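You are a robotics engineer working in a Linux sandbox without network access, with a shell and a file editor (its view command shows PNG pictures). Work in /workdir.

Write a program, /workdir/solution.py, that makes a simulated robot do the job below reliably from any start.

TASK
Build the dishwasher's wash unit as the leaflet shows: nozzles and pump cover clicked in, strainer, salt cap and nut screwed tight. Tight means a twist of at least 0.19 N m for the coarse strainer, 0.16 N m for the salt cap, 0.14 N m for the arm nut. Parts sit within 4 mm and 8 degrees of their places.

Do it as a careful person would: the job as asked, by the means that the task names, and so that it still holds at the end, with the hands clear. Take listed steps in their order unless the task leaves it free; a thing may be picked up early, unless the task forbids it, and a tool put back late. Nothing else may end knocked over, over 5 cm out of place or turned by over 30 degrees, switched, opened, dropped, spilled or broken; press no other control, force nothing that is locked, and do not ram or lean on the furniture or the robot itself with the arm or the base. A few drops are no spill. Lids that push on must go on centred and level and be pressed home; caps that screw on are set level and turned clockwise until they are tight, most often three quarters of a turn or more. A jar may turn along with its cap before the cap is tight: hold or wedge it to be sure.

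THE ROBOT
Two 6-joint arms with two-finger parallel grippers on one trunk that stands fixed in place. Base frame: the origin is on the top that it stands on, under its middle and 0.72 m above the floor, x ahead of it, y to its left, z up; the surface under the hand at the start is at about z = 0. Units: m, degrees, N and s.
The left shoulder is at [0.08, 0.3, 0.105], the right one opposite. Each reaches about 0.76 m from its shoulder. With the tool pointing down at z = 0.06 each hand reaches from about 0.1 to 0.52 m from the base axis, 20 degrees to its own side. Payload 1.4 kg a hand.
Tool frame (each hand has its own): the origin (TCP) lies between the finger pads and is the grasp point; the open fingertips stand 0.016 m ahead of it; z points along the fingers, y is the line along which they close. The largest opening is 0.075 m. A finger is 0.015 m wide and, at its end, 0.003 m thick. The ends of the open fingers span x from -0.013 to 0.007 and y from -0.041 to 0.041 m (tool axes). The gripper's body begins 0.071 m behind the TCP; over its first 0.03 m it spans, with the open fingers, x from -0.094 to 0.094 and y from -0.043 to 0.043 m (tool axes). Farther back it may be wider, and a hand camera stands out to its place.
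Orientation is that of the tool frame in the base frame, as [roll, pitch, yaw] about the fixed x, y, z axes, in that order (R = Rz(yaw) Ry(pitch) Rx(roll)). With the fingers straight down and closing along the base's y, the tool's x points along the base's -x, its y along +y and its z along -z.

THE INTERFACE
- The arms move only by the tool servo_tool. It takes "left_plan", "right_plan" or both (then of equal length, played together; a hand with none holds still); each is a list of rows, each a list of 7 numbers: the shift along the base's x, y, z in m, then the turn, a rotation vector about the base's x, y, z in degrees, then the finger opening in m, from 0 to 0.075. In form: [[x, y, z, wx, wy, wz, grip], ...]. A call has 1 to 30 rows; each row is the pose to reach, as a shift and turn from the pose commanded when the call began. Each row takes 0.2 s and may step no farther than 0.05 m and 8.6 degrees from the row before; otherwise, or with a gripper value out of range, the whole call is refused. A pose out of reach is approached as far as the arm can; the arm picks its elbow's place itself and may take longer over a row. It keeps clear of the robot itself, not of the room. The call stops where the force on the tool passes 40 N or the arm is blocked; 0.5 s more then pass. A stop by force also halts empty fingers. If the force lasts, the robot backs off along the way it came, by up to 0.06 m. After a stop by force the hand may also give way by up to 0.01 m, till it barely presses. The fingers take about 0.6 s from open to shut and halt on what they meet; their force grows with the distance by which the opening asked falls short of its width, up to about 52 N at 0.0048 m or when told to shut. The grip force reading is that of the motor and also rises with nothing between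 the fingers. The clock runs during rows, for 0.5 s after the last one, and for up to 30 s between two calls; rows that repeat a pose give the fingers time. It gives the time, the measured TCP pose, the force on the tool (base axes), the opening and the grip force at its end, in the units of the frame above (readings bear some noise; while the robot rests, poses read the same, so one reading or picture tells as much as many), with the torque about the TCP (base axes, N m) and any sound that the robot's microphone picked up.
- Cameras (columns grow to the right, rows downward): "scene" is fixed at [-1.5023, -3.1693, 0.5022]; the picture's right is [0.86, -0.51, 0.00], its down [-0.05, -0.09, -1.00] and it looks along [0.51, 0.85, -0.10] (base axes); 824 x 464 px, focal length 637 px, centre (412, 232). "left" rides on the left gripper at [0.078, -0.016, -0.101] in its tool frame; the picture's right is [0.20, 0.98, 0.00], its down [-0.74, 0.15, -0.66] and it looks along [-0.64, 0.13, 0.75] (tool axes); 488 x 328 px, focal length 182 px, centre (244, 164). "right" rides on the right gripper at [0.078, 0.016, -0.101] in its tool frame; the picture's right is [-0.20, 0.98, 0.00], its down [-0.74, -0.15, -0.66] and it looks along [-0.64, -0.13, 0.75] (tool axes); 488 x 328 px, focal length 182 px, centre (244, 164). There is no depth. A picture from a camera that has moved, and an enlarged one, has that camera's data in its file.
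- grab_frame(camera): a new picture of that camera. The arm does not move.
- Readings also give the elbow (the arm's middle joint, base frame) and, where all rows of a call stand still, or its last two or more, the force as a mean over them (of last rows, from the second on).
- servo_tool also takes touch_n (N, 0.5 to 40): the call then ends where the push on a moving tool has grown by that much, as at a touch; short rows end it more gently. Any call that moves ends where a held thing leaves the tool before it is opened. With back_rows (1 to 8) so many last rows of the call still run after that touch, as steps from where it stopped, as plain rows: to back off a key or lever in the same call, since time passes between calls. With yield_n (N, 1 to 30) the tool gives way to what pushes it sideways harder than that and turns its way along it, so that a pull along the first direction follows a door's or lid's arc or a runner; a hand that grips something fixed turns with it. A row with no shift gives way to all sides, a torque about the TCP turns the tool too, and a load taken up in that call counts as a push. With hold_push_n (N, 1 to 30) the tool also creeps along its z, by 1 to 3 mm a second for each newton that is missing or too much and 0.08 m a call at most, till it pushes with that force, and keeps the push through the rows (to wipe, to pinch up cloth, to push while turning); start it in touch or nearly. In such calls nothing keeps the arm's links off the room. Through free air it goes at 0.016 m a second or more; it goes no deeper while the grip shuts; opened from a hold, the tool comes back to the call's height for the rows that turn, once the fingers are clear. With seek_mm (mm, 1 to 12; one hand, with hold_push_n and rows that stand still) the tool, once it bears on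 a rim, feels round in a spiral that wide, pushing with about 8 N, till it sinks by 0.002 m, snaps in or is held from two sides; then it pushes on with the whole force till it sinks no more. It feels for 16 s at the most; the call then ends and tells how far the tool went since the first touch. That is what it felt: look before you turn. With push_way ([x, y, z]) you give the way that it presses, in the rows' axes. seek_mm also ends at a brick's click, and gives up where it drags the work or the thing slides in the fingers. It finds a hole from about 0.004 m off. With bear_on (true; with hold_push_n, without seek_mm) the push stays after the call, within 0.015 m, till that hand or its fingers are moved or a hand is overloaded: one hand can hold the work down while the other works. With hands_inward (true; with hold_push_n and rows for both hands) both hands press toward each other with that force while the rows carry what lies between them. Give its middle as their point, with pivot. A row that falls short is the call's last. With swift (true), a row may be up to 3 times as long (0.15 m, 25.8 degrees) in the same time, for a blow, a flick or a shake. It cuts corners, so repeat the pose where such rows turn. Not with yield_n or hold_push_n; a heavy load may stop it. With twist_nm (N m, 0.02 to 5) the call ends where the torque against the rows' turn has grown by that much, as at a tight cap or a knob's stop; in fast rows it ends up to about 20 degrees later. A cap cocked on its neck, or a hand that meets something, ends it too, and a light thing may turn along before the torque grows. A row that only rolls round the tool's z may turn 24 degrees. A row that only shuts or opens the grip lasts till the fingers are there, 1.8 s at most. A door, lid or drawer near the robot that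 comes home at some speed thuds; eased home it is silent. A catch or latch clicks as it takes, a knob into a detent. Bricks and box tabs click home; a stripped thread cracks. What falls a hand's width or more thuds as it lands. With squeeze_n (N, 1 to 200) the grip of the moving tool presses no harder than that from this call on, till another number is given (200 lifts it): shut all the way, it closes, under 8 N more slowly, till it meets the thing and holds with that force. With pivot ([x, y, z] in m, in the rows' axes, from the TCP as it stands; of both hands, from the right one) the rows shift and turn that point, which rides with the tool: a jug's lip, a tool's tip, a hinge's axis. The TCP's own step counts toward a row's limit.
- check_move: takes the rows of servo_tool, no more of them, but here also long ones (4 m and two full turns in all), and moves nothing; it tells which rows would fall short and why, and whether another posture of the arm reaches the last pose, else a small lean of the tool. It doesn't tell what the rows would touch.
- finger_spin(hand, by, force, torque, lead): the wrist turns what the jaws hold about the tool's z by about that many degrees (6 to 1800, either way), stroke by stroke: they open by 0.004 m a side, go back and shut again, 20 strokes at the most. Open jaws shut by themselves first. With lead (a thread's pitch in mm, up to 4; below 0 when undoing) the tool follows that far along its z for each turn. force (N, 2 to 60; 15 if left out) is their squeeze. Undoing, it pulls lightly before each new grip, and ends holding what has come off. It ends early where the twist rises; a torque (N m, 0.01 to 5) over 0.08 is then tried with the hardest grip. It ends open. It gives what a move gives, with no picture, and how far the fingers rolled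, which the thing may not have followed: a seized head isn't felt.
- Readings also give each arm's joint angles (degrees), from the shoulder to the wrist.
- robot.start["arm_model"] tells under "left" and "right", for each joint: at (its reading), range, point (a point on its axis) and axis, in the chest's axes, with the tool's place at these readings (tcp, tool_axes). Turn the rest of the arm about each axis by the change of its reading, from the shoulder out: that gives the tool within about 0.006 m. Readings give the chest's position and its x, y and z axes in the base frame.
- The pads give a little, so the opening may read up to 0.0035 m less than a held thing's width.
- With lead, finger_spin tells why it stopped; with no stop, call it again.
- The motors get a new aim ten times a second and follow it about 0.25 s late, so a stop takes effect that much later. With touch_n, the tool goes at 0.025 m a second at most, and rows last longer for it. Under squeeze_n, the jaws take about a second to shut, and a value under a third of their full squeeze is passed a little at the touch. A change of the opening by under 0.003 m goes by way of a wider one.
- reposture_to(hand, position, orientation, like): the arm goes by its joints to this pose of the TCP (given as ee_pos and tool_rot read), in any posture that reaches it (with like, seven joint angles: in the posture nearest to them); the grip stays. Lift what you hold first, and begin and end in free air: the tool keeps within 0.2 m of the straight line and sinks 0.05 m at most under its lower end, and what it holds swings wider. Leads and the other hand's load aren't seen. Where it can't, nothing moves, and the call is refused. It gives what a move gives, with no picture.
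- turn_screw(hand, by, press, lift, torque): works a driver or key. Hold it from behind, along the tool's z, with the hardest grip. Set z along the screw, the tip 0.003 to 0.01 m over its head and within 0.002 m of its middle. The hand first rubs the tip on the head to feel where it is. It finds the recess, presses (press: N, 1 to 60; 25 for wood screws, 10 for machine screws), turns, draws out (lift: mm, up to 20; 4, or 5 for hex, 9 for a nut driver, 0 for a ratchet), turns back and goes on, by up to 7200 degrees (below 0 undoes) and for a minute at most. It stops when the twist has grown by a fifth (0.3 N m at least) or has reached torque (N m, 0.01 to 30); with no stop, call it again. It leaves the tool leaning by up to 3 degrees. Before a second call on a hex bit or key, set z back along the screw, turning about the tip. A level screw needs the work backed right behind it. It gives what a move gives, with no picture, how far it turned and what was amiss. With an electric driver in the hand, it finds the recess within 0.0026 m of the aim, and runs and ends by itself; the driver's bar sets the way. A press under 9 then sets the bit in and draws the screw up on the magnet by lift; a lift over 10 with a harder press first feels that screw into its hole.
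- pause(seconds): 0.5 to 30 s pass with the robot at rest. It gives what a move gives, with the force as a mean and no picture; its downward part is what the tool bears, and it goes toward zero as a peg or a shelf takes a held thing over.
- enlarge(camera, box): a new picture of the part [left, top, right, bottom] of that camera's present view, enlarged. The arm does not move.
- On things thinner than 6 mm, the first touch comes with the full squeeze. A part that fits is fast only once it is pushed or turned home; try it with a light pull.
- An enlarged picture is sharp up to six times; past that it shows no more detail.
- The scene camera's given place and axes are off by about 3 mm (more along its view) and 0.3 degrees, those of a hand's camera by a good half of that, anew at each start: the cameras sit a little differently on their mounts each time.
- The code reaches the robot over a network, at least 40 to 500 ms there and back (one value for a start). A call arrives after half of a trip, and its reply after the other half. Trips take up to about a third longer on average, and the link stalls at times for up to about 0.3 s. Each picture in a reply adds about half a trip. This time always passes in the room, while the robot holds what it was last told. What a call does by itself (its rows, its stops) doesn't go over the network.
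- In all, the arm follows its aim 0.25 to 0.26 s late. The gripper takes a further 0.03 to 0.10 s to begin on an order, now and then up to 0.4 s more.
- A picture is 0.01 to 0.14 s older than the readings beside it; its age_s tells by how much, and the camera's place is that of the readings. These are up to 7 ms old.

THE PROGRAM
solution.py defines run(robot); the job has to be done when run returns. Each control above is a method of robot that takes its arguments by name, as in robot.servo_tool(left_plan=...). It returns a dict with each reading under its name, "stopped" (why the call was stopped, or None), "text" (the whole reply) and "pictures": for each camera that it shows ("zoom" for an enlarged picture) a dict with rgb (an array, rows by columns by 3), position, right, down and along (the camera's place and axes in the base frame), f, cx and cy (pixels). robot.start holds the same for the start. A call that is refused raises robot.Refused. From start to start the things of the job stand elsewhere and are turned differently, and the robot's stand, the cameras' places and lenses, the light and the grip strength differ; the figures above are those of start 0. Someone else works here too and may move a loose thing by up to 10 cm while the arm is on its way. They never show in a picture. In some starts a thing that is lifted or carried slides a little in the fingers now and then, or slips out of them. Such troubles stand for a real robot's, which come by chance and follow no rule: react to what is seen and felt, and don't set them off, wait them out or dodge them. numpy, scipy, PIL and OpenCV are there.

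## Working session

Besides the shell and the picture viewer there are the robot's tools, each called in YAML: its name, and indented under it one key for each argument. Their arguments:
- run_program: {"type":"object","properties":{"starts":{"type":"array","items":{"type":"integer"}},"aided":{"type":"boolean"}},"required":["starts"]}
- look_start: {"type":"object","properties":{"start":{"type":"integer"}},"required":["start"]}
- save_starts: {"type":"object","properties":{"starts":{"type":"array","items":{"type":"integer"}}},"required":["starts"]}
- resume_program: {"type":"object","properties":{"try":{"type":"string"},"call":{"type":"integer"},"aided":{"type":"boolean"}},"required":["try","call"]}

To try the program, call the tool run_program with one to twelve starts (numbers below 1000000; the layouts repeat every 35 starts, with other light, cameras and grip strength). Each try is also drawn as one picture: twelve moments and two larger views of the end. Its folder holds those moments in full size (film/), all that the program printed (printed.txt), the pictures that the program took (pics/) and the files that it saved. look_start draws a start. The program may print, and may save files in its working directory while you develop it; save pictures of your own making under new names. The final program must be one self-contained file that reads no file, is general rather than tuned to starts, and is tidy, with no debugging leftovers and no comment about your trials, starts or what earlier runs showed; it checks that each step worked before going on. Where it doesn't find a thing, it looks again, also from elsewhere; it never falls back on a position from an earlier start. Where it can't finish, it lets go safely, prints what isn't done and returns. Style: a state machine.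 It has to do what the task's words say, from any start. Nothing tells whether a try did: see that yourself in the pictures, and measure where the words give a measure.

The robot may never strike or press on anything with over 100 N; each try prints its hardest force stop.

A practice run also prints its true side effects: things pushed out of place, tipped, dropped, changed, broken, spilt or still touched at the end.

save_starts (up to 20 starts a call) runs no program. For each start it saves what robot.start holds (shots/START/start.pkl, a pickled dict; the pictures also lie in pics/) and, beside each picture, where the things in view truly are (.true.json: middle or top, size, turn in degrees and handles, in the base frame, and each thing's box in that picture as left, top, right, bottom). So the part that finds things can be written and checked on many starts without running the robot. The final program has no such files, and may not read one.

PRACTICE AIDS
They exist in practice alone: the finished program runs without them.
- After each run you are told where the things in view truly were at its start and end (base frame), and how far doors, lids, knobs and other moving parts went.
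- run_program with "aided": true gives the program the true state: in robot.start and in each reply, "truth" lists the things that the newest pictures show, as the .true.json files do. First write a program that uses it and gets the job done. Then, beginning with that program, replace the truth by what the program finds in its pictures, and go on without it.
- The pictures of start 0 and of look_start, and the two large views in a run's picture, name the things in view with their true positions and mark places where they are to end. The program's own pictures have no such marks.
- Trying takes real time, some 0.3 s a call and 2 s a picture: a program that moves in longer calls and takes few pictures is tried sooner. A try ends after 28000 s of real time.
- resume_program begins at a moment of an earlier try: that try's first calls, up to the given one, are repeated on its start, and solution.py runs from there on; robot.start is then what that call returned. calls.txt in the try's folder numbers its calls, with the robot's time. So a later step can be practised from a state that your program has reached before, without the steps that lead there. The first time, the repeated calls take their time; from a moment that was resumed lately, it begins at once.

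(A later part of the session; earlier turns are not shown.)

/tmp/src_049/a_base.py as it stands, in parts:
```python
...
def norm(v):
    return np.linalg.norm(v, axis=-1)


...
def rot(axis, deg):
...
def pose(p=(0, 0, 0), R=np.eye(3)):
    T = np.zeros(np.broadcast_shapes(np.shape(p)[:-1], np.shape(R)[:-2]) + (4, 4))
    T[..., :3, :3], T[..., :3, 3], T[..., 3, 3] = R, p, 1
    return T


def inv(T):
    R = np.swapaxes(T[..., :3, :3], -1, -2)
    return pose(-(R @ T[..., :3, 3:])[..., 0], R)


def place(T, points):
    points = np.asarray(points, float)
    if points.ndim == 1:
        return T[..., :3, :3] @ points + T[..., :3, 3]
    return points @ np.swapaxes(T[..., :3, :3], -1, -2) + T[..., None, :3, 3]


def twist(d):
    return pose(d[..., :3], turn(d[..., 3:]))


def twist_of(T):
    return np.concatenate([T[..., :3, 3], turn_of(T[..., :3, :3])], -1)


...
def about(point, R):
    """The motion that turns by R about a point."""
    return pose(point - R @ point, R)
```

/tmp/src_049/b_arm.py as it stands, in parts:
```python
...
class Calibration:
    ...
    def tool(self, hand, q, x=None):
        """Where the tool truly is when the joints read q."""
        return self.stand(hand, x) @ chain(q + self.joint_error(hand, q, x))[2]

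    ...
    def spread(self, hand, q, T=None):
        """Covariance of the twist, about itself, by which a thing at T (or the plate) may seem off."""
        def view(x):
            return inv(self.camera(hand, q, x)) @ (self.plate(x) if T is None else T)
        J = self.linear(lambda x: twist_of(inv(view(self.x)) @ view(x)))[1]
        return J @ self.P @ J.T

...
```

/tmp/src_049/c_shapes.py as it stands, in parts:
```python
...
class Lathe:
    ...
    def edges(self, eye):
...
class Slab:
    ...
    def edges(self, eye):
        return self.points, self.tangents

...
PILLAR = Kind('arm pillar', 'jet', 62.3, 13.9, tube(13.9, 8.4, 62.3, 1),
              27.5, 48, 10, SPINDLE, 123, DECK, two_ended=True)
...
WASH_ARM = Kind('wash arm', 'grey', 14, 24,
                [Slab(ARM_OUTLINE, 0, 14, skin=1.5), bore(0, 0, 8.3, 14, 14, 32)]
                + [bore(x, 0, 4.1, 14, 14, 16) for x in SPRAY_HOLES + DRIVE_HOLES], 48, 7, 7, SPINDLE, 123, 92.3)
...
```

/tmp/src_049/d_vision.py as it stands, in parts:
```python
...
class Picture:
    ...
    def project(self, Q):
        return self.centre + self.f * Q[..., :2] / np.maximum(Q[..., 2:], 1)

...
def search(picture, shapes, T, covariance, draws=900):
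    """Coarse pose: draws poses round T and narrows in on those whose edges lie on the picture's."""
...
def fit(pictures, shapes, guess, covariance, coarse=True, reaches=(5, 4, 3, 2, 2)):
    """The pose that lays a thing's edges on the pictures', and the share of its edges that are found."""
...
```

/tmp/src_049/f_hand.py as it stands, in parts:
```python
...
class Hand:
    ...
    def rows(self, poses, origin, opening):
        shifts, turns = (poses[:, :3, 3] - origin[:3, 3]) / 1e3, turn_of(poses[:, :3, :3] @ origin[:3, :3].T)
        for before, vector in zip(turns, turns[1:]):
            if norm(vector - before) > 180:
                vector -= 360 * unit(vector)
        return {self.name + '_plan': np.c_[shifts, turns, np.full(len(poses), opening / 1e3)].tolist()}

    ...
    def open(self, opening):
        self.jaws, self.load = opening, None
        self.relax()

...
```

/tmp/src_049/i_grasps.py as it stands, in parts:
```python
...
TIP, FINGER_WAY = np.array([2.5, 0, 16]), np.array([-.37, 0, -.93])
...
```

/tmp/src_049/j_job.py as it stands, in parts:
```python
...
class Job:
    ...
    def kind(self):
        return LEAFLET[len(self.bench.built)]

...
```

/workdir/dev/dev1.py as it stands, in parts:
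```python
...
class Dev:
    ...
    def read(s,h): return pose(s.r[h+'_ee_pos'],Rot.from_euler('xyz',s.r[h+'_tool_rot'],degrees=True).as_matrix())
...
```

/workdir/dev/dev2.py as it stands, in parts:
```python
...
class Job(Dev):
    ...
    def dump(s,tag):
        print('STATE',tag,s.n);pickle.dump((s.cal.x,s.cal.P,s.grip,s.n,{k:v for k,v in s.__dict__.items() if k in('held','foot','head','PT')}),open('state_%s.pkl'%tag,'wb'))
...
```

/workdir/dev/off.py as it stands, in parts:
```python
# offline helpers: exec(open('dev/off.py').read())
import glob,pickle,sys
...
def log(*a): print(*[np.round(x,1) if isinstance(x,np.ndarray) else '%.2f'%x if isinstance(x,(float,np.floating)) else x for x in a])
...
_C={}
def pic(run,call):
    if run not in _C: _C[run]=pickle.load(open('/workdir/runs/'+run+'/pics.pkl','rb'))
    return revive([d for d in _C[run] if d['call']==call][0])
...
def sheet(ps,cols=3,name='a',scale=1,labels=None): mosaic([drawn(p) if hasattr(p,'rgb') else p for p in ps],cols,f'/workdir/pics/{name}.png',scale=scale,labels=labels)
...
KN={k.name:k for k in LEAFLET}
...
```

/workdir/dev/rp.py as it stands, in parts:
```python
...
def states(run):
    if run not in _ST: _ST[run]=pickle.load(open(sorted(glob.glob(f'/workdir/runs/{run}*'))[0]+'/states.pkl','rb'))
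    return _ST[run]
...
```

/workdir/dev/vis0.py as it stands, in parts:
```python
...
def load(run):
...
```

View /workdir/pics/a.png

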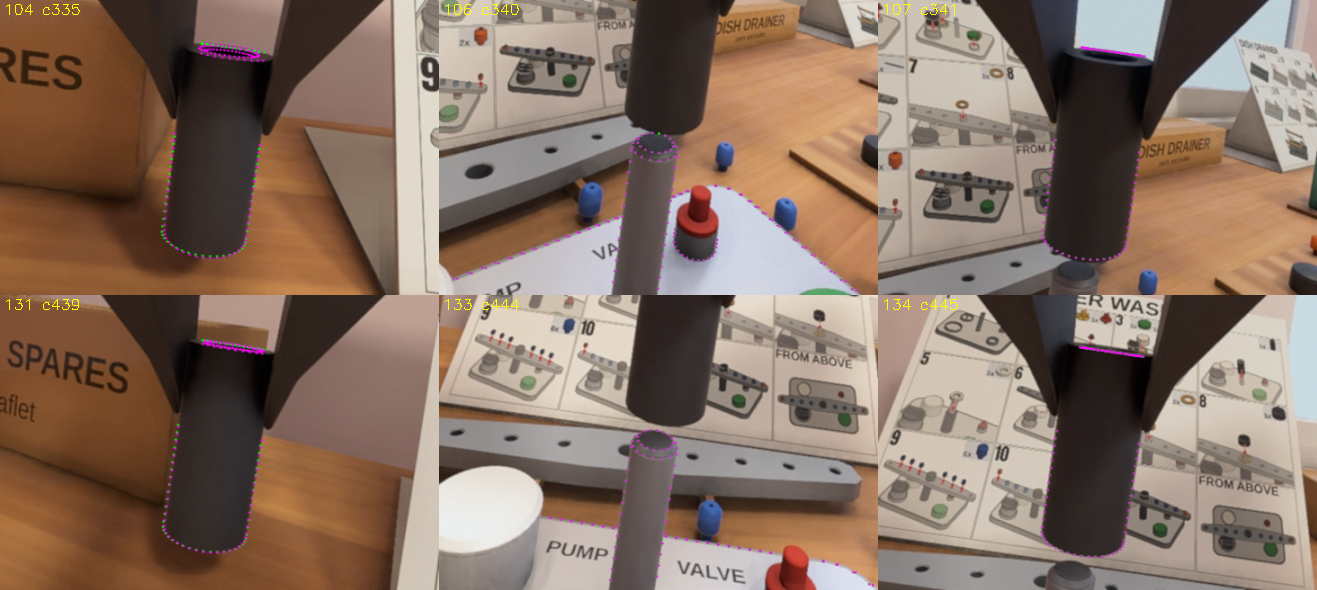

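```bash
cd /workdir && export OMP_NUM_THREADS=1; W=150 dev/lg 049_start169 463 500 'settle|^$|strain|sight|plate|seat' | cut -c1-150 | head -30; sed -n 1,170p src/d_vision.py; cat dev/hook.py
```

```text
463|629 BACK OFF arm pillar 2 135.70 -0.90
463|629 == LINE_UP
466|629 held 0.96 0.96 [-0.4 -0.1  0.1  0.1 -0.  -0. ]
466|629 == INSERT
470|634 near [-0.4 -0.7] 125.78 F 0.00
471|636 lower 117 [-0.1  1.2] 120.43 F 0.90 
472|638 lower 92.85 [1.2 1.8] 100.39 F 2.60 
473|641 lower 68.70 [3.5 0.2] 86.95 F 3.10 
474|647 lower 68.70 [0.4 0.7] 48.63 F 0.20 wiggled
475|648 lower 44.55 [0.7 0.1] 40.41 F 0.50 
476|650 lower 20.40 [ 1.1 -0.4] 21.92 F 0.90 
477|651 == RELEASE
479|654 == CHECK
482|654 check arm pillar 0.76 [ 1.1 -0.4 -0.8] tilt 0.1 
482|654 == NEXT
482|654 == PLAN
482|654 plan bearing ring right cost 0.4 lean 20 hole 0 rest None at [ 310.7 -421.4   20.1]
482|654 == APPROACH
486|662 recheck 0.79 [ 1.4 -1.7  0.3] tilt 0 
486|662 == GRIP
488|664 close [-0.7 -0.1 -0.1] F 0.20
489|666 shut 32.60 40.80
491|667 held 0.74 0.74 [ 0.9 -0.1  0.5 -0.3 -0.2 -0. ]
491|667 == CARRY
492|667 carry cost 0.3 heading 127.50 90.00
493|673 == LINE_UP
496|673 held 0.70 0.70 [-0.1 -0.   0.1  0.1  0.  -0. ]
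496|673 == INSERT
500|677 near [ 0.3 -0.1] 127.13 F -2.30
# ---------------------------------------------------------------- fitting shapes to pictures

FRAME, FOCAL = np.array([488, 328]), 182.


def hand_pieces(opening):
    """Convex pieces of the hand that its own camera sees."""
    knee = [(9.5, 0, -15), (9.5, 6.5, -15), (-30, 0, -15), (-30, 6.5, -15)]
    finger = [np.array([(7.5, 0, 16), (7.5, 2.2, 16), (-2.5, 0, 16), (-2.5, 2.2, 16)] + knee),
              np.array(knee + [(11, 24, -55), (11, 24, -71), (10, 4.5, -71), (-62, 3, -71), (-62, 24, -71)])]
    body = np.array([(x, y, z) for x in (-60, 9) for y in (-50, 50) for z in (-64, -95)])
    return [(piece + [0, opening / 2, 0]) * [1, side, 1] for side in (1, -1) for piece in finger] + [body]


class Picture:
    """A hand camera's picture, with the pixels that neither the hand nor other known things cover."""

    def __init__(self, data, hand, opening, calibration):
        self.rgb, self.f, self.centre = data['rgb'], data['f'], np.array([data['cx'], data['cy']]) - .5
        self.hand, self.calibration = hand, calibration
        axes = Rotation.from_matrix(np.c_[data['right'], data['down'], data['along']]).as_matrix()
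        self.q = solve(pose(1e3 * np.array(data['position']) - BASE[hand], axes) @ inv(MOUNT[hand]))
        self.smooth = cv2.GaussianBlur(self.rgb.astype(np.float32), (0, 0), .6)
        self.free, self.directions = np.ones(self.rgb.shape[:2], bool), None
        self.screens = []  # shapes, each with its pose, that may hide edges
        self.relocate()
        self.cover([place(self.tool, piece) for piece in hand_pieces(opening)], 1 + 2.5 * self.f / FOCAL)

    def relocate(self):
        self.tool = self.calibration.tool(self.hand, self.q)
        self.pose = self.tool @ self.calibration.mount(self.hand)

    def project(self, Q):
        return self.centre + self.f * Q[..., :2] / np.maximum(Q[..., 2:], 1)

    def pixel(self, points):
        return self.project(place(inv(self.pose), points))

    def ray(self, pixels):
        flat = (np.asarray(pixels, float) - self.centre) / self.f
        return unit(np.concatenate([flat, np.ones_like(flat[..., :1])], -1)) @ self.pose[:3, :3].T

    def at_height(self, pixels, z):
        ray = self.ray(pixels)
        return self.pose[:3, 3] + ray * (z - self.pose[2, 3]) / np.minimum(ray[..., 2:], -1e-3)

    def silhouette(self, pieces, canvas=None, corner=0, scale=1):
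        """The pixels that convex pieces fill; on a canvas of its own, from a corner on and scaled."""
        mask, view = np.zeros(canvas or self.free.shape, np.uint8), inv(self.pose)
        for points in pieces:
            Q = place(view, points)
            ahead, behind = Q[Q[:, 2] > 10, None], Q[Q[:, 2] <= 10]
            if len(ahead):
                cuts = ahead + (behind - ahead) * (ahead[..., 2:] - 10) / (ahead[..., 2:] - behind[:, 2:])
                Q = np.vstack([ahead[:, 0], *cuts]) if len(behind) else Q
                corners = np.round(((self.project(Q) - corner) * scale).clip(-2e4, 2e4) * 16).astype(np.int32)
                cv2.fillConvexPoly(mask, cv2.convexHull(corners), 1, 8, 4)
        return mask

    def cover(self, pieces, margin=3, but=()):
        apart = cv2.distanceTransform(1 - self.silhouette(pieces), cv2.DIST_L2, 3) > margin
        self.free, self.directions = self.free & (apart | (self.silhouette(but) > 0)), None

    def shows(self, Q, border=3):
        u = self.project(Q)
        shown = (Q[:, 2] > 20) & (u > border).all(1) & (u < np.array(self.free.shape[::-1]) - border - 1).all(1)
        shown[shown] = self.free[u[shown, 1].astype(int), u[shown, 0].astype(int)]
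        return shown

    def field(self, blur):
        """Edge directions as doubled angles, blurred."""
        if self.directions is None:
            gx, gy = cv2.Sobel(self.smooth, -1, 1, 0) / 8, cv2.Sobel(self.smooth, -1, 0, 1) / 8
            xx, xy, yy = (gx * gx).sum(2), (gx * gy).sum(2), (gy * gy).sum(2)
            self.directions = np.dstack([xx - yy, 2 * xy]) * np.float32(self.free / (xx + yy + 60))[..., None]
        return cv2.GaussianBlur(self.directions, (0, 0), blur)

    def edges(self, shapes, T):
        """A thing's edge points in view: in its frame, in the camera's, and their normals in the picture."""
        view = inv(self.pose) @ T
        eye = inv(view)[:3, 3]
        points, tangents = (np.vstack(a) for a in zip(*(shape.edges(eye) for shape in shapes)))
        shown = self.shows(place(view, points))
        for shape in shapes:
            shown[shown] = ~shape.hides(points[shown], eye)
        for shape, at in self.screens:
            shown[shown] = ~shape.hides(place(inv(at) @ T, points[shown]), place(inv(at) @ T, eye))
        Q, t = place(view, points[shown]), tangents[shown] @ view[:3, :3].T
        along = unit(t[:, :2] * Q[:, 2:] - Q[:, :2] * t[:, 2:])
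        return points[shown], Q, np.c_[-along[:, 1], along[:, 0]]

    def match(self, Q, normals, reach):
        """Offset to the likeliest edge along each normal, and the trust in it."""
        steps = np.arange(-reach - 2, reach + 3)
        line = self.project(Q)[:, None] + steps[:, None] * normals[:, None]
        across = (normals[:, ::-1] * [1, -1])[:, None]
        colours = sum(cv2.remap(self.smooth, (line + k * across).astype(np.float32), None, cv2.INTER_CUBIC,
                                borderMode=cv2.BORDER_REPLICATE) for k in (-1, 0, 1)) / 3
        slope = norm(colours[:, 2:] - colours[:, :-2]) / 2
        mid, steps = slope[:, 1:-1], steps[2:-2]
        peaks = (mid >= slope[:, :-2]) & (mid >= slope[:, 2:])
        score = peaks * mid / (mid + 4) * np.exp(-(steps / reach) ** 2)
        i, j = np.arange(len(Q)), score.argmax(1)
        a, b, c = slope[i, j], slope[i, j + 1], slope[i, j + 2]
        offsets = (steps[j] + .5 * (a - c) / np.minimum(a - 2 * b + c, -1e-6)).clip(-reach, reach)
        return offsets, np.where(score[i, j] > 0, b * b / (b * b + 25), 0)


def pieces(shapes, T):
    return [place(T, solid) for shape in shapes for solid in shape.solids()]


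def spread(sigmas, centre=(0, 0, 0)):
    """Covariance of a twist, from its spreads about a centre."""
    A = np.eye(6)
    A[:3, 3:] = np.cross(centre, np.eye(3)).T * RAD
    return A @ np.diag(np.square(sigmas)) @ A.T


def search(picture, shapes, T, covariance, draws=900):
    """Coarse pose: draws poses round T and narrows in on those whose edges lie on the picture's."""
    points, Q, normals = picture.edges(shapes, T)
    if len(points) < 12:
        return T
    rng = np.random.default_rng(0)
    keep = rng.permutation(len(points))[:200]
    points, (nx, ny) = np.float32(np.c_[points[keep], np.ones(len(keep))].T), normals[keep].T
    doubled = np.float32(np.c_[nx * nx - ny * ny, 2 * nx * ny]).ravel() / len(keep)
    lens = np.c_[picture.f * np.eye(3, 2), [*picture.centre, 1]] @ (inv(picture.pose) @ T)[:3]
    root = np.linalg.cholesky(covariance + 1e-9 * np.eye(6))

    def pixels(z):
        x, y, depth = np.float32(lens @ twist(z @ root.T)).swapaxes(0, 1).copy() @ points
        return x / depth.clip(1), y / depth.clip(1)

    z = rng.normal(size=(3 * draws, 6))
    scatter = np.std(pixels(z[:50]), axis=1).mean()
    for blur in np.geomspace(np.clip(scatter / 4, 1.5, 8), 1.2, 5).round(1):
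        score = cv2.remap(picture.field(blur), *pixels(z), cv2.INTER_LINEAR).reshape(len(z), -1) @ doubled
        best = z[np.argsort(.003 * (z * z).sum(1) - score)[:40]]
        z = best[rng.integers(0, 40, draws)]
        z = z + .6 * rng.multivariate_normal(np.zeros(6), np.cov(best.T) + 1e-4 * np.eye(6), draws)
        z[0] = best[0]
    return T @ twist(best[0] @ root.T)


def fit(pictures, shapes, guess, covariance, coarse=True, reaches=(5, 4, 3, 2, 2)):
    """The pose that lays a thing's edges on the pictures', and the share of its edges that are found."""
    T = search(pictures[0], shapes, guess, covariance) if coarse else guess
    stiffness = np.linalg.inv(covariance + 1e-8 * np.eye(6))
    for reach in reaches:
        rows = []
        for picture in pictures:
            points, Q, normals = picture.edges(shapes, T)
            if len(points):
                g = np.c_[normals, -(normals * Q[:, :2]).sum(1) / Q[:, 2]] * picture.f / Q[:, 2:]
                g = g @ picture.pose[:3, :3].T @ T[:3, :3]
                rows.append((np.c_[g, np.cross(points, g) * RAD], *picture.match(Q, normals, reach)))
        if sum(len(row[1]) for row in rows) < 12:
            return T, 0.
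        J, offsets, trust = (np.concatenate(a) for a in zip(*rows))
        moved, step = twist_of(inv(guess) @ T), np.zeros(6)
        for _ in range(4):
            w = trust / (1 + ((offsets - J @ step) / (.3 * reach)) ** 2)
            step = np.linalg.solve(J.T @ (J * w[:, None]) + stiffness, J.T @ (w * offsets) - stiffness @ moved)
        T = T @ twist(step)
    for picture in pictures: picture.__dict__.setdefault('drawn', []).append(picture.project(picture.edges(shapes, T)[1]))  #dbg
    return T, (trust * (abs(offsets - J @ step) < 1)).mean()


import pickle,time as _time,sys as _sys,os as _os,glob as _glob,traceback as _tb
np.set_printoptions(precision=2,suppress=True,linewidth=220)
_L=[None];_F=[None];_EV=[]
def log(*a):
    l=_L[0]
    if _F[0] is None: _F[0]=open('log.txt','w',buffering=1)
    t=' '.join(['%d|%.0f'%(l.calls,l.readings['time_s']) if l else '',*[str(np.round(x,1)) if isinstance(x,np.ndarray) else '%.2f'%x if isinstance(x,(float,np.floating)) else str(x) for x in a]])
    _F[0].write(t+'\n')
    if a[0] in('TROUBLE','BACK OFF','plate moved'): _EV.append(t[:130])
def watch(link,name,args,r):
    _L[0]=link;link.calls+=1
    for t in r.get('truth') or []: link.truth.setdefault(t['name'],[]);link.truth[t['name']]=[u for u in link.truth[t['name']] if u['call']==link.calls or ('nozzle' in t['name'] and 'board' not in t['name'] and np.linalg.norm(np.subtract(u['centre'],t['centre']))>.01)]+[dict(t,call=link.calls)]
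    ex=[l for l in r['text'].split('\n') if 'of its own' not in l and not l.startswith(('left_','right_','chest','time_s','left joints allow','right joints allow','taken','head','stops so far','stopped in'))]
    if (ex or r['stopped']) and name!='check_move': log(' #',name,r['stopped'] or '',' / '.join(ex)[:300])
def truth(job,part):
    c=job.bench.link.truth.get(part.kind.name)
    if not c: return ''
    t=min(c,key=lambda t:norm(np.array(t['centre'])*1000-part.middle)+100*(t['call']<job.bench.link.calls))
    return 'TRUE %s y%d t%d%s'%((np.array(t['centre'])*1000).round(),t['yaw'],t['tilt'],'' if t['call']==job.bench.link.calls else ' old')
def pack(p):
    d={k:v for k,v in p.__dict__.items() if k not in('smooth','directions','calibration','rgb','free','screens') and not k.startswith('_')}
    d['drawn']=[u.astype(np.float32) for u in d.get('drawn',[])[-3:]]
    d['png']=cv2.imencode('.jpg',p.rgb,[cv2.IMWRITE_JPEG_QUALITY,97,cv2.IMWRITE_JPEG_SAMPLING_FACTOR,cv2.IMWRITE_JPEG_SAMPLING_FACTOR_444])[1];d['free']=np.packbits(p.free);d['shape']=p.free.shape;return d
def keep(link,p):
    p.call=link.calls;link.pictures.append(p)
    for i,q in enumerate(link.pictures[:-4]):
        if not isinstance(q,dict) and _sys.getrefcount(q)<=5: link.pictures[i]=pack(q)
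def save(link): pickle.dump([p if isinstance(p,dict) else pack(p) for p in link.pictures],open('pics.pkl','wb'))
_KN={k.name:k for k in LEAFLET}
def snapshot(j):
    b=j.bench;t=j.task;ix=lambda p:b.loose.index(p) if p in b.loose else None
    return dict(x=b.calibration.x.copy(),P=b.calibration.P.copy(),calls=b.link.calls,clicked=b.link.clicked,time=b.link.readings['time_s'],loose=[(p.kind.name,p.pose.copy(),p.trust,p.eye) for p in b.loose],built=[(k.name,h) for k,h in b.built],
      bench={k:getattr(b,k) for k in('arm_yaw','boards','backdrop','patch')},hands=[dict(jaws=H.jaws,held=H.held,wood=H.wood,ordered=H.ordered,setbacks=list(H.setbacks),load=ix(H.load)) for H in b.hands],hand=b.hands.index(j.hand),
      task=t and (t.cost,ix(t.part),b.hands.index(t.hand),t.grips,t.onward,t.hole,t.rest,t.grip),job={k:(v.copy() if isinstance(v,np.ndarray) else v) for k,v in j.__dict__.items() if k not in('bench','planner','hand','task','trouble','pictures')})
def restore(j,d):
    b=j.bench;b.calibration.x,b.calibration.P,b.link.calls,b.link.clicked=d['x'],d['P'],d['calls'],d.get('clicked',False);b.__dict__.update(d['bench']);j.__dict__.update(d['job'])
    b.loose=[Part(_KN[n],*r) for n,*r in d['loose']];b.built=[(_KN[n],h) for n,h in d['built']];j.hand=b.hands[d['hand']]
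    for H,h in zip(b.hands,d['hands']): H.__dict__.update(h);H.load=None if h['load'] is None else b.loose[h['load']]
    t=d['task'];j.task=t and len(t)==8 and Plan(t[0],None if t[1] is None else b.loose[t[1]],b.hands[t[2]],*t[3:])
_S=[];_J=[None];_T=[0];CAP=2600
def entered(j,state):
    _J[0]=j;_L[0]=j.bench.link;log('==',state.name);_S.append((state.name,snapshot(j)))
    if state.name in('NEXT','RECOVER'): pickle.dump(_S,open('states.pkl','wb'))
    if state.name=='NEXT' and not j.bench.built and len(_S)<6 and j.bench.link.calls<250: report(j.bench)
    if state.name=='NEXT' and len(j.bench.built)>=STOP_AFTER or j.bench.link.readings['time_s']>_T[0]+CAP: raise SystemExit
def resumed(j,state):
    _J[0]=j;_L[0]=j.bench.link
    if j.bench.link.readings['time_s']<1: return state
    _T[0]=j.bench.link.readings['time_s'];run,call,name=(open('/workdir/resume.txt').read().split()+[None])[:3]
    S=[s for s in pickle.load(open(_glob.glob('/workdir/runs/%s*/states.pkl'%run)[0],'rb')) if s[1]['calls']==int(call) and name in(None,s[0])]
    restore(j,S[0][1]);return State[S[0][0]]
_run=run;_R0=_time.time()
def run(robot):
    try: _run(robot)
    except SystemExit: pass
    except Exception: print(_tb.format_exc()[-900:]);log(_tb.format_exc())
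    finally:
        j=_J[0];save(j.bench.link);pickle.dump(_S,open('states.pkl','wb'))
        print('built',len(j.bench.built),'calls',j.bench.link.calls,'cpu %.0f'%_time.process_time(),'real',_time.strftime('%H:%M',_time.gmtime(_R0)),'%.0f'%(_time.time()-_R0));print('\n'.join(_EV[:8]))

def strained(h):
    d=twist_of(inv(h.read_pose)@h.ordered);F=np.array(h.reading('wrist_force'))
    if _S and _S[-1][0] not in('PRESS',) and (norm(d[:3])>8 or norm(d[3:])>3.5 or norm(F)>9): log('  strain',h.name,(h.ordered-h.read_pose)[:3,3],norm(d[3:]),'F',F)
```

```bash
cd /workdir && export OMP_NUM_THREADS=1; cat > /tmp/hl.py <<'E'
exec(open('dev/off.py').read());import time
cv2.setNumThreads(1)
res=[]
for d in sorted(glob.glob('runs/04[89]_start*')):
    run=d.split('/')[1];_C.clear()
    S=pickle.load(open(d+'/states.pkl','rb'));lines=open(d+'/log.txt').read().split('\n')
    hc=[int(l.split('|')[0]) for l in lines if ' held ' in l[:18]]
    for i,(n,s) in enumerate(S):
        if n!='LINE_UP' or S[i-1][0]!='CARRY': continue
        h=s['hands'][s['hand']];kind=KN[s['loose'][h['load']][0]]
        if kind is WASH_ARM: continue
        c=[c for c in hc if s['calls']<c<=S[i+1][1]['calls']]
        if not c: continue
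        p=pic(run,c[0]);held=h['held']
        guess,pinch=p.tool@held,place(inv(held),TIP+kind.depth*FINGER_WAY)
        fits=[fit([p],kind.shapes,guess,spread(sg,pinch)) for sg in ((1.2,.8,1.2,1.2,1.5,.5),(4,1,4,2,9,.5))]
        T,f=fits[int(fits[1][1]>fits[0][1]+.05)]
        more=[fit([p],kind.shapes,guess@about(pinch,rot(1,t)),spread((4,1,4,2,6,.5),pinch)) for t in (-12,12)]
        res.append((run,c[0],kind.name,S[i+2][0],f,len(p.edges(kind.shapes,T)[0]),[(g,len(p.edges(kind.shapes,M)[0]),twist_of(inv(T)@M)) for M,g in more],held))
pickle.dump(res,open('/tmp/hl.pkl','wb'))
print(len(res))
for run,c,k,nx,f,n,more,_ in res:
    g,m,d=max(more,key=lambda e:e[0])
    if g>f+.03 and (norm(d[:3])>.8 or norm(d[3:5])>2): print(run,c,k,nx,'%.2f %d -> %.2f %d'%(f,n,g,m),d.round(1))
E
time python /tmp/hl.py
```

```text
437
048_start117 262 coarse strainer ENGAGE 0.62 79 -> 0.67 83 [-0.5  0.  -1.8 -0.2  2.   0. ]
048_start119 223 coarse strainer ENGAGE 0.54 92 -> 0.64 92 [-1.8 -0.6  0.6 -0.4  0.6 -0. ]
049_start170 235 coarse strainer ENGAGE 0.63 81 -> 0.69 76 [ 1.1 -0.1  5.3 -0.5 -5.5  0. ]
049_start173 251 coarse strainer ENGAGE 0.59 92 -> 0.67 92 [-1.7 -0.5  0.6 -0.2  0.5 -0. ]
049_start173 651 spray nozzle PRESS 0.71 77 -> 0.80 77 [-1.1  0.1  0.7 -0.1 -1.2 -0. ]
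real	0m52.317s
user	0m51.418s
sys	0m0.516s
```

```bash
cd /workdir && export OMP_NUM_THREADS=1; cat > /tmp/hl2.py <<'E'
exec(open('dev/off.py').read());import time
run='049_start169';S=pickle.load(open('runs/'+run+'/states.pkl','rb'));ps=[]
for call,c in((337,341),(370,373)):
    s=[s for n,s in S if n=='LINE_UP' and s['calls']==call][0]
    h=s['hands'][s['hand']];kind=PILLAR;held=h['held']
    for t in (-24,-12,0,12,24):
        p=pic(run,c);p.drawn=[]
        guess,pinch=p.tool@held,place(inv(held),TIP+kind.depth*FINGER_WAY)
        T,f=fit([p],kind.shapes,guess@about(pinch,rot(1,t)),spread((4,1,4,2,6,.5),pinch))
        print(c,t,'%.2f'%f,len(p.edges(kind.shapes,T)[0]),twist_of(pose(-pinch)@inv(guess)@T@pose(pinch)),(inv(guess)@T)[:3,3]);ps.append(p)
sheet(ps[:5]+[pic(run,341).rgb],3,scale=1)
E
python /tmp/hl2.py
```

```text
341 -24 0.75 124 [-2.39 -0.11 -1.5   0.3  -7.5   0.06] [ 3.84  0.15 -0.7 ]
341 -12 0.81 107 [ 0.49  0.03  0.22 -0.01 -0.12 -0.  ] [0.58 0.02 0.23]
341 0 0.82 107 [ 0.48  0.02  0.23 -0.   -0.06  0.  ] [0.53 0.02 0.23]
341 12 0.55 123 [ 1.64 -0.11 -2.29  0.54 -3.8  -0.06] [ 4.82  0.33 -1.99]
341 24 0.68 56 [ 2.93  0.12 -0.28 -0.03  2.85  0.  ] [ 0.53  0.09 -0.37]
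373 -24 0.79 127 [-2.73 -0.26 -1.81  0.57 -7.26  0.12] [ 3.27  0.22 -0.99]
373 -12 0.79 127 [-2.71 -0.26 -1.81  0.57 -7.22  0.06] [ 3.26  0.22 -0.99]
373 0 0.80 108 [ 0.09 -0.2   0.03  0.34  0.09 -0.  ] [0.02 0.08 0.03]
373 12 0.73 113 [ 1.9   0.2  -2.33 -0.12 -2.07  0.01] [ 3.62  0.11 -2.18]
373 24 0.60 58 [ 7.22  0.03 -3.45  0.08 13.58 -0.01] [-4.07  0.1  -2.92]
```

View /workdir/pics/a.png

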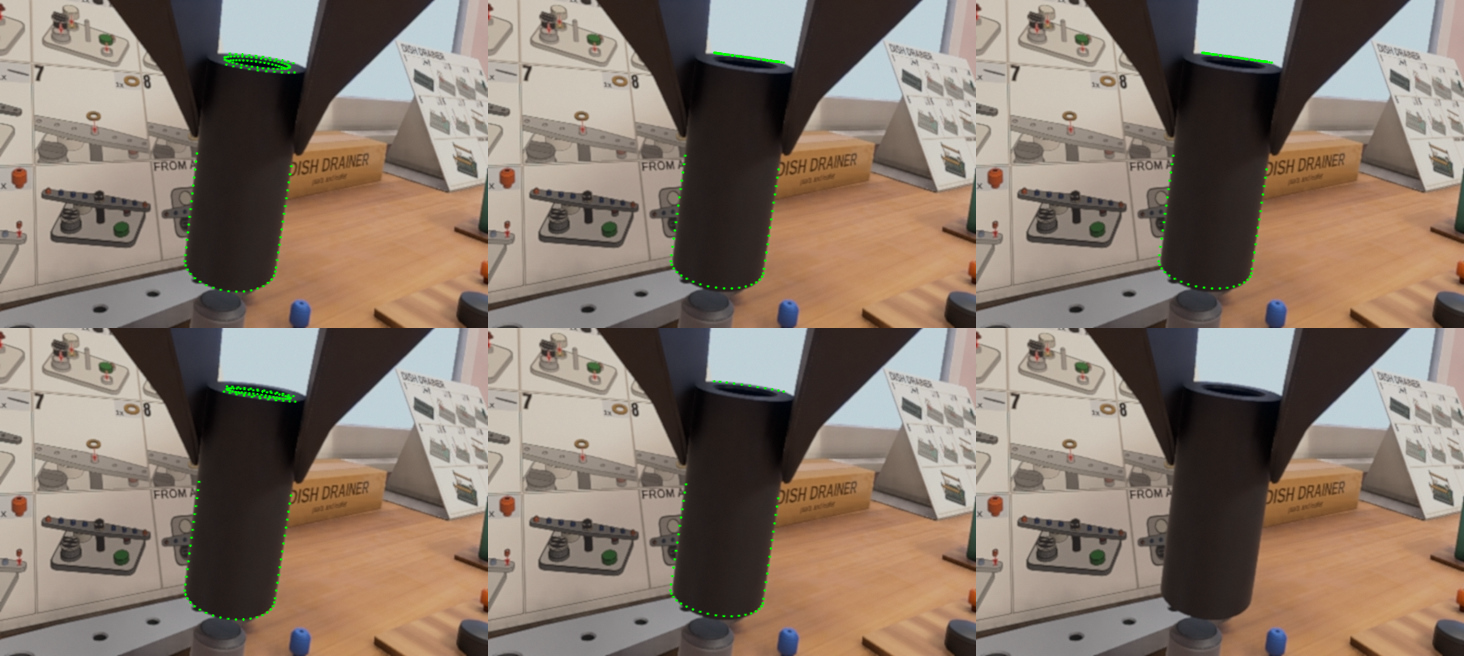

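```bash
cd /workdir && export OMP_NUM_THREADS=1; cat > /tmp/hl3.py <<'E'
exec(open('dev/off.py').read());import time
cv2.setNumThreads(1)
n=0
def cells(p,kind,T): return len(np.unique(p.project(p.edges(kind.shapes,T)[1])//4,axis=0))
for d in sorted(glob.glob('runs/04[34689]_start*')):
    run=d.split('/')[1];_C.clear()
    try: S=pickle.load(open(d+'/states.pkl','rb'))
    except Exception: continue
    for l in open(d+'/log.txt').read().split('\n'):
        if ' held ' not in l[:18]: continue
        c=int(l.split('|')[0]);a,b=map(float,l.split()[2:4]);tw=np.array(l[l.index('[')+1:l.index(']')].split(),float);n+=1
        if b<a+.0 or (b<a+.05 and n%12): continue
        after=[(nm,s) for nm,s in S if s['calls']>=c]
        if not after or after[0][1]['calls']!=c: continue
        s=after[0][1];h=s['hands'][s['hand']]
        if h['load'] is None: continue
        kind=KN[s['loose'][h['load']][0]]
        if kind is WASH_ARM or (b>a+.05 and norm(tw[3:5])<2.5): continue
        p=pic(run,c);held=h['held'];pinch=place(inv(held),TIP+kind.depth*FINGER_WAY)
        guess=p.tool@held@pose(pinch)@inv(twist(tw))@pose(-pinch)
        fits=[fit([p],kind.shapes,guess,spread(sg,pinch)) for sg in ((1.2,.8,1.2,1.2,1.5,.5),(4,1,4,2,9,.5))]
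        k=[cells(p,kind,T) for T,_ in fits];f=[x for _,x in fits]
        old=f[1]>f[0]+.05;new=f[1]*min(1,k[1]/max(k[0],1))**.5>f[0]+.05
        if old and (not new or kind is PILLAR): print(run,c,kind.name,np.round(f,2),k,old,new,tw,[x for x,_ in after[:5]][1:])
print(n)
E
time python /tmp/hl3.py
```

```text
043_start58 715 spray nozzle [0.45 0.51] [59, 58] True False [-4.3 -0.6  1.9 -0.9 -2.8 -0. ] ['NEXT', 'PLAN', 'APPROACH', 'GRIP']
044_start63 619 spray nozzle [0.72 0.77] [56, 55] True False [-2.   0.3  1.4 -0.1  0.6  0. ] ['LINE_UP', 'INSERT', 'PRESS', 'RELEASE']
044_start76 676 spray nozzle [0.46 0.53] [67, 60] True False [-3.2  0.3 -1.1 -0.6 -7.5  0. ] ['NEXT', 'PLAN', 'APPROACH', 'GRIP']
048_start121 815 drive nozzle [0.65 0.7 ] [58, 53] True False [-0.   0.1  0.  -0.9 -0.3  0. ] ['NEXT', 'PLAN', 'APPROACH', 'GRIP']
049_start169 335 arm pillar [0.73 0.81] [103, 64] True False [ 2.4  0.5  1.4 -0.6  7.6  0. ] ['LINE_UP', 'INSERT', 'LINE_UP', 'INSERT']
049_start178 711 spray nozzle [0.5  0.56] [60, 57] True False [-2.4  0.3 -2.5  0.5  4.6  0. ] ['NEXT', 'PLAN', 'APPROACH', 'GRIP']
3345
real	0m21.477s
user	0m19.525s
sys	0m1.022s
```

```bash
cd /workdir && for r in 170 175 180; do echo == $r; grep -E "plan drive|eased \[|unclicked|TROUBLE|carry cost" runs/049_start$r/log.txt | awk -F'|' '$1>720' | cut -c1-130; done; W=130 dev/lg 049_start170 770 795 'settle|strain' | cut -c1-130
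```

```text
== 170
721|888 plan drive nozzle right cost 0.6 lean 15 hole -162 rest None at [ 388.2 -283.3   11. ]
731|901 carry cost 0.7 heading 307.50 52.50
743|914 unclicked [ 4.1 -0.3] 99.69 F 0.60 tips 12.0 probe 0
759|927 eased [0.9 0.7] 98.97 F -1.30 tips 11.9 probe 1
764|929 plan drive nozzle right cost 1.0 lean 20 hole 162 rest None at [ 275.  -308.1   11. ]
777|940 carry cost 0.9 heading 352.50 37.50
791|955 unclicked [-0.   1.4] 101.65 F -1.30 tips 13.0 probe 0
814|977 unclicked [1.1 1.9] 102.05 F -1.20 tips 13.0 probe 1
834|999 unclicked [0.8 0.7] 102.94 F 2.10 tips 13.0 probe 2
836|1000 carry cost 3.5 heading 322.50 7.50
860|1024 unclicked [0.9 0.4] 102.99 F -0.60 tips 12.8 probe 3
879|1040 eased [-0.6 -0.2] 97.43 F 0.60 tips 12.9 probe 4
== 175
733|1053 carry cost 0.6 heading 97.50 60.00
748|1074 eased [1.  0.8] 97.87 F -0.10 tips 14.6 probe 0
753|1076 plan drive nozzle right cost 0.6 lean 15 hole -162 rest None at [ 416.1 -275.9   19.1]
764|1090 carry cost 0.7 heading 105.00 67.50
780|1116 unclicked [0.2 1. ] 98.35 F -0.40 tips 11.9 probe 0
802|1141 unclicked [-0.2  1.4] 100.09 F -0.40 tips 11.9 probe 1
823|1165 unclicked [0.8 1.7] 101.76 F 0.00 tips 11.8 probe 2
825|1167 carry cost 1.8 heading 60.00 15.00
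846|1194 unclicked [-0.3  2. ] 103.23 F -0.80 tips 11.8 probe 3
864|1213 eased [ 1.2 -0.9] 101.61 F 0.00 tips 11.8 probe 4
869|1216 plan drive nozzle right cost 1.9 lean 30 hole 162 rest None at [ 564.6 -331.4   11. ]
879|1230 carry cost 1.5 heading 67.50 67.50
901|1262 unclicked [3.3 1.6] 100.99 F 0.90 tips 13.9 probe 0
921|1286 eased [2.1 1.7] 97.26 F -0.60 tips 14.0 probe 1
== 180
723|903 unclicked [3.5 0.2] 99.78 F 0.20 tips 14.7 probe 0
738|916 eased [0.5 0.3] 98.59 F 0.00 tips 14.7 probe 1
743|918 plan drive nozzle right cost 2.6 lean 30 hole 162 rest None at [ 543.2 -504.6   11.2]
755|928 carry cost 1.7 heading 330.00 75.00
772|952 unclicked [2.8 4.4] 100.64 F -0.90 tips 14.1 probe 0
794|981 unclicked [ 0.6 -0.6] 97.82 F 0.30 tips 13.9 probe 1
816|1004 unclicked [2.1 3.7] 101.32 F 0.40 tips 14.0 probe 2
818|1006 carry cost 2.1 heading 277.50 15.00
840|1029 unclicked [ 3.6 -0.5] 101.54 F -0.70 tips 14.0 probe 3
858|1046 eased [ 1.2 -1.4] 100.11 F 0.60 tips 13.9 probe 4
772|938 close [-1.4  0.2 -1.3] F 0.00
773|939 shut 13.70 39.90
774|939 held 0.87 0.85 [ 1.1 -0.1  1.5  0.8 -0.2 -0. ]
774|939 grip off 0.87 -2.07 1.58
776|940 held 0.93 0.93 [ 0.3 -0.1 -0.3 -0.5  0.8 -0. ]
776|940 == CARRY
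777|940 carry cost 0.9 heading 352.50 37.50
778|944 == LINE_UP
780|944 seat 0.85 [ 1.   0.8 -1.6] yaw -20.2
781|944 held 0.87 0.87 [-0.  0.  0.  0. -0.  0.]
781|944 sight [ 56.3  45.9 -68.7]
781|944 == INSERT
785|948 near [-0.4  0.7] 107.88 F 0.70
786|949 lower 100.30 [-0.6  0. ] 101.11 F 1.10 
786|949 == PRESS
787|951 press [-0.1  0.5] 94.91 F 0.10
788|952 press [ 0.4 -0.2] 87.01 F 0.40
789|953 press [-0.4  0.2] 82.97 F 1.50
790|954 press [-0.6 -0.4] 74.28 F 0.30
791|955 unclicked [-0.   1.4] 101.65 F -1.30 tips 13.0 probe 0
792|957 BACK OFF drive nozzle 1 121.45 -0.30
792|957 == LINE_UP
794|957 seat 0.65 [ 0.9  0.3 -1.7] yaw -30.5
795|957 held 0.88 0.88 [ 0.  0. -0.  0. -0.  0.]
```

```bash
cd /workdir; W=130 dev/lg 049_start170 796 882 'settle|strain|sight|==|held' | cut -c1-130
```

```text
798|958 seat 0.92 [ 0.9  0.8 -2. ] yaw -30.7
803|962 near [0.8 0.5] 112.01 F -0.70
804|964 lower 100.30 [1.2 0.7] 100.83 F 0.20 
805|965 press [0.9 1.4] 99.67 F 2.60
806|966 press [1.4 0.6] 98.60 F 2.30
807|968 press [1.6 1.2] 97.90 F 6.60
808|969 press [1.3 1.7] 96.79 F 7.70
809|970 press [2.1 2.2] 95.60 F 8.00
810|971 press [3.  2.7] 94.80 F 10.20
811|973 press [4. 3.] 93.75 F 11.80
812|974 press [4.5 2.9] 92.84 F 13.90
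813|976 press [4.8 3.8] 92.02 F 15.30
814|977 unclicked [1.1 1.9] 102.05 F -1.20 tips 13.0 probe 1
815|979 BACK OFF drive nozzle 2 120.60 -0.40
817|979 seat 0.92 [ 0.6  0.9 -2. ] yaw -29.8
822|983 near [ 0.2 -0.2] 108.88 F -0.50
823|984 lower 100.30 [0.1 0.7] 101.39 F 1.40 
824|985 press [0.2 0.7] 100.09 F 2.20
825|986 press [-0.2  1.5] 98.79 F 3.40
826|988 press [1.2 0.5] 97.82 F 5.50
827|989 press [0.9 1.2] 96.71 F 7.30
828|990 press [1.8 1.7] 95.87 F 7.20
829|991 press [2.4 2.8] 94.91 F 8.10
830|993 press [4.1 2.7] 94.06 F 10.10
831|994 press [5.3 3.8] 92.93 F 12.10
832|995 press [5.5 4.8] 92.21 F 13.40
833|997 press [6.1 5.8] 91.34 F 15.60
834|999 unclicked [0.8 0.7] 102.94 F 2.10 tips 13.0 probe 2
835|1000 BACK OFF drive nozzle 3 121.29 -2.50
836|1000 carry cost 3.5 heading 322.50 7.50
839|1003 seat 0.84 [ 0.7  0.5 -1.6] yaw -27.5
843|1004 seat 0.88 [ 0.5  0.6 -1.5] yaw -27.4
848|1008 near [-0.4 -0.3] 107.50 F -0.60
849|1009 lower 100.30 [0.5 0.2] 101.25 F 0.50 
850|1010 press [0.5 0.1] 100.82 F 1.70
851|1012 press [0.1 0.8] 98.83 F 2.40
852|1013 press [1.2 0.6] 97.15 F 4.50
853|1014 press [1.3 0.7] 96.06 F 7.20
854|1015 press [1.9 0.5] 95.61 F 8.50
855|1017 press [1.5 2.1] 94.15 F 10.80
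856|1018 press [4.  1.4] 93.40 F 10.20
857|1019 press [3.8 3.2] 92.51 F 11.50
858|1021 press [4.5 4.1] 92.07 F 14.40
859|1022 press [5.6 4.6] 90.95 F 16.90
860|1024 unclicked [0.9 0.4] 102.99 F -0.60 tips 12.8 probe 3
861|1026 BACK OFF drive nozzle 4 121.80 -0.70
863|1026 seat 0.89 [ 0.5  0.3 -1.5] yaw -30.4
867|1027 seat 0.80 [ 1.  -0.1 -1.3] yaw -30.8
870|1029 near [-0.   0.5] 108.99 F 1.70
871|1031 lower 100.30 [0.1 0.1] 101.34 F 1.10 
872|1032 press [-0.1 -0. ] 98.47 F 2.80
873|1033 press [-0.2 -0. ] 96.57 F 3.60
874|1034 press [ 0.2 -0.3] 95.09 F 5.90
875|1035 press [-0.5  0.1] 93.44 F 6.70
876|1036 press [ 0.2 -0.4] 91.84 F 6.20
877|1038 press [ 0.3 -0.7] 89.10 F 7.80
878|1039  # servo_tool  heard: snap
878|1039 press [0.1 0.2] 86.72 F 11.60
879|1040 eased [-0.6 -0.2] 97.43 F 0.60 tips 12.9 probe 4
```

```bash
cd /workdir && cat > /tmp/pr.py <<'E'
import glob,re,collections,numpy as np
st=collections.defaultdict(lambda:[0,0]);rows=[]
for d in sorted(glob.glob('runs/04[34689]_start*')):
    hand=hole=kind=None;seat=near=sight=None;pr=[]
    for l in open(d+'/log.txt'):
        m=re.search(r' plan (.*) (left|right) cost .* lean (\S+) hole (\S+)',l)
        if m: kind,hand,lean,hole=m[1],m[2],float(m[3]),int(m[4])
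        v=lambda:np.array(l[l.index('[')+1:l.index(']')].split(),float)
        if ' seat ' in l[:18]: seat=v()
        if ' near ' in l[:18]: near=v();pr=[]
        if ' sight [' in l[:20]: sight=v()
        if ' press ' in l[:18]: pr.append([*v(),*map(float,l[l.index(']')+1:].replace('F','').split())])
        m=re.search(r' (eased|unclicked) \[.*\] (\S+) F .* probe (\d)',l)
        if m and 'nozzle' in kind:
            ok=m[1]=='eased'
            for k in((hand,'p',int(m[3])),('hole',abs(hole),int(m[3])==0),('lean',round(lean/15)*15,int(m[3])==0)): st[k][0]+=ok;st[k][1]+=1
            rows.append((d,hand,hole,lean,int(m[3]),ok,float(m[2]),seat,near,sight,pr))
for k in sorted(st,key=str): print(k,st[k],'%.2f'%(st[k][0]/st[k][1]))
import pickle;pickle.dump(rows,open('/tmp/pr.pkl','wb'))
E
python /tmp/pr.py
```

```text
('hole', 124, False) [42, 56] 0.75
('hole', 124, True) [70, 114] 0.61
('hole', 162, False) [57, 101] 0.56
('hole', 162, True) [52, 113] 0.46
('hole', 48, False) [9, 13] 0.69
('hole', 48, True) [105, 110] 0.95
('hole', 86, False) [30, 33] 0.91
('hole', 86, True) [84, 112] 0.75
('lean', -15, False) [18, 29] 0.62
('lean', -15, True) [63, 79] 0.80
('lean', -30, False) [1, 1] 1.00
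('lean', -30, True) [2, 3] 0.67
('lean', -45, False) [12, 21] 0.57
('lean', -45, True) [29, 45] 0.64
('lean', 0, False) [4, 4] 1.00
('lean', 0, True) [12, 16] 0.75
('lean', 15, False) [76, 105] 0.72
('lean', 15, True) [159, 235] 0.68
('lean', 30, False) [26, 42] 0.62
('lean', 30, True) [44, 68] 0.65
('lean', 45, False) [1, 1] 1.00
('lean', 45, True) [2, 3] 0.67
('left', 'p', 0) [50, 70] 0.71
('left', 'p', 1) [14, 19] 0.74
('left', 'p', 2) [0, 5] 0.00
('left', 'p', 3) [3, 6] 0.50
('left', 'p', 4) [1, 3] 0.33
('left', 'p', 5) [0, 2] 0.00
('left', 'p', 6) [1, 2] 0.50
('right', 'p', 0) [261, 379] 0.69
('right', 'p', 1) [91, 117] 0.78
('right', 'p', 2) [16, 28] 0.57
('right', 'p', 3) [6, 12] 0.50
('right', 'p', 4) [4, 6] 0.67
('right', 'p', 5) [1, 2] 0.50
('right', 'p', 6) [1, 1] 1.00
```

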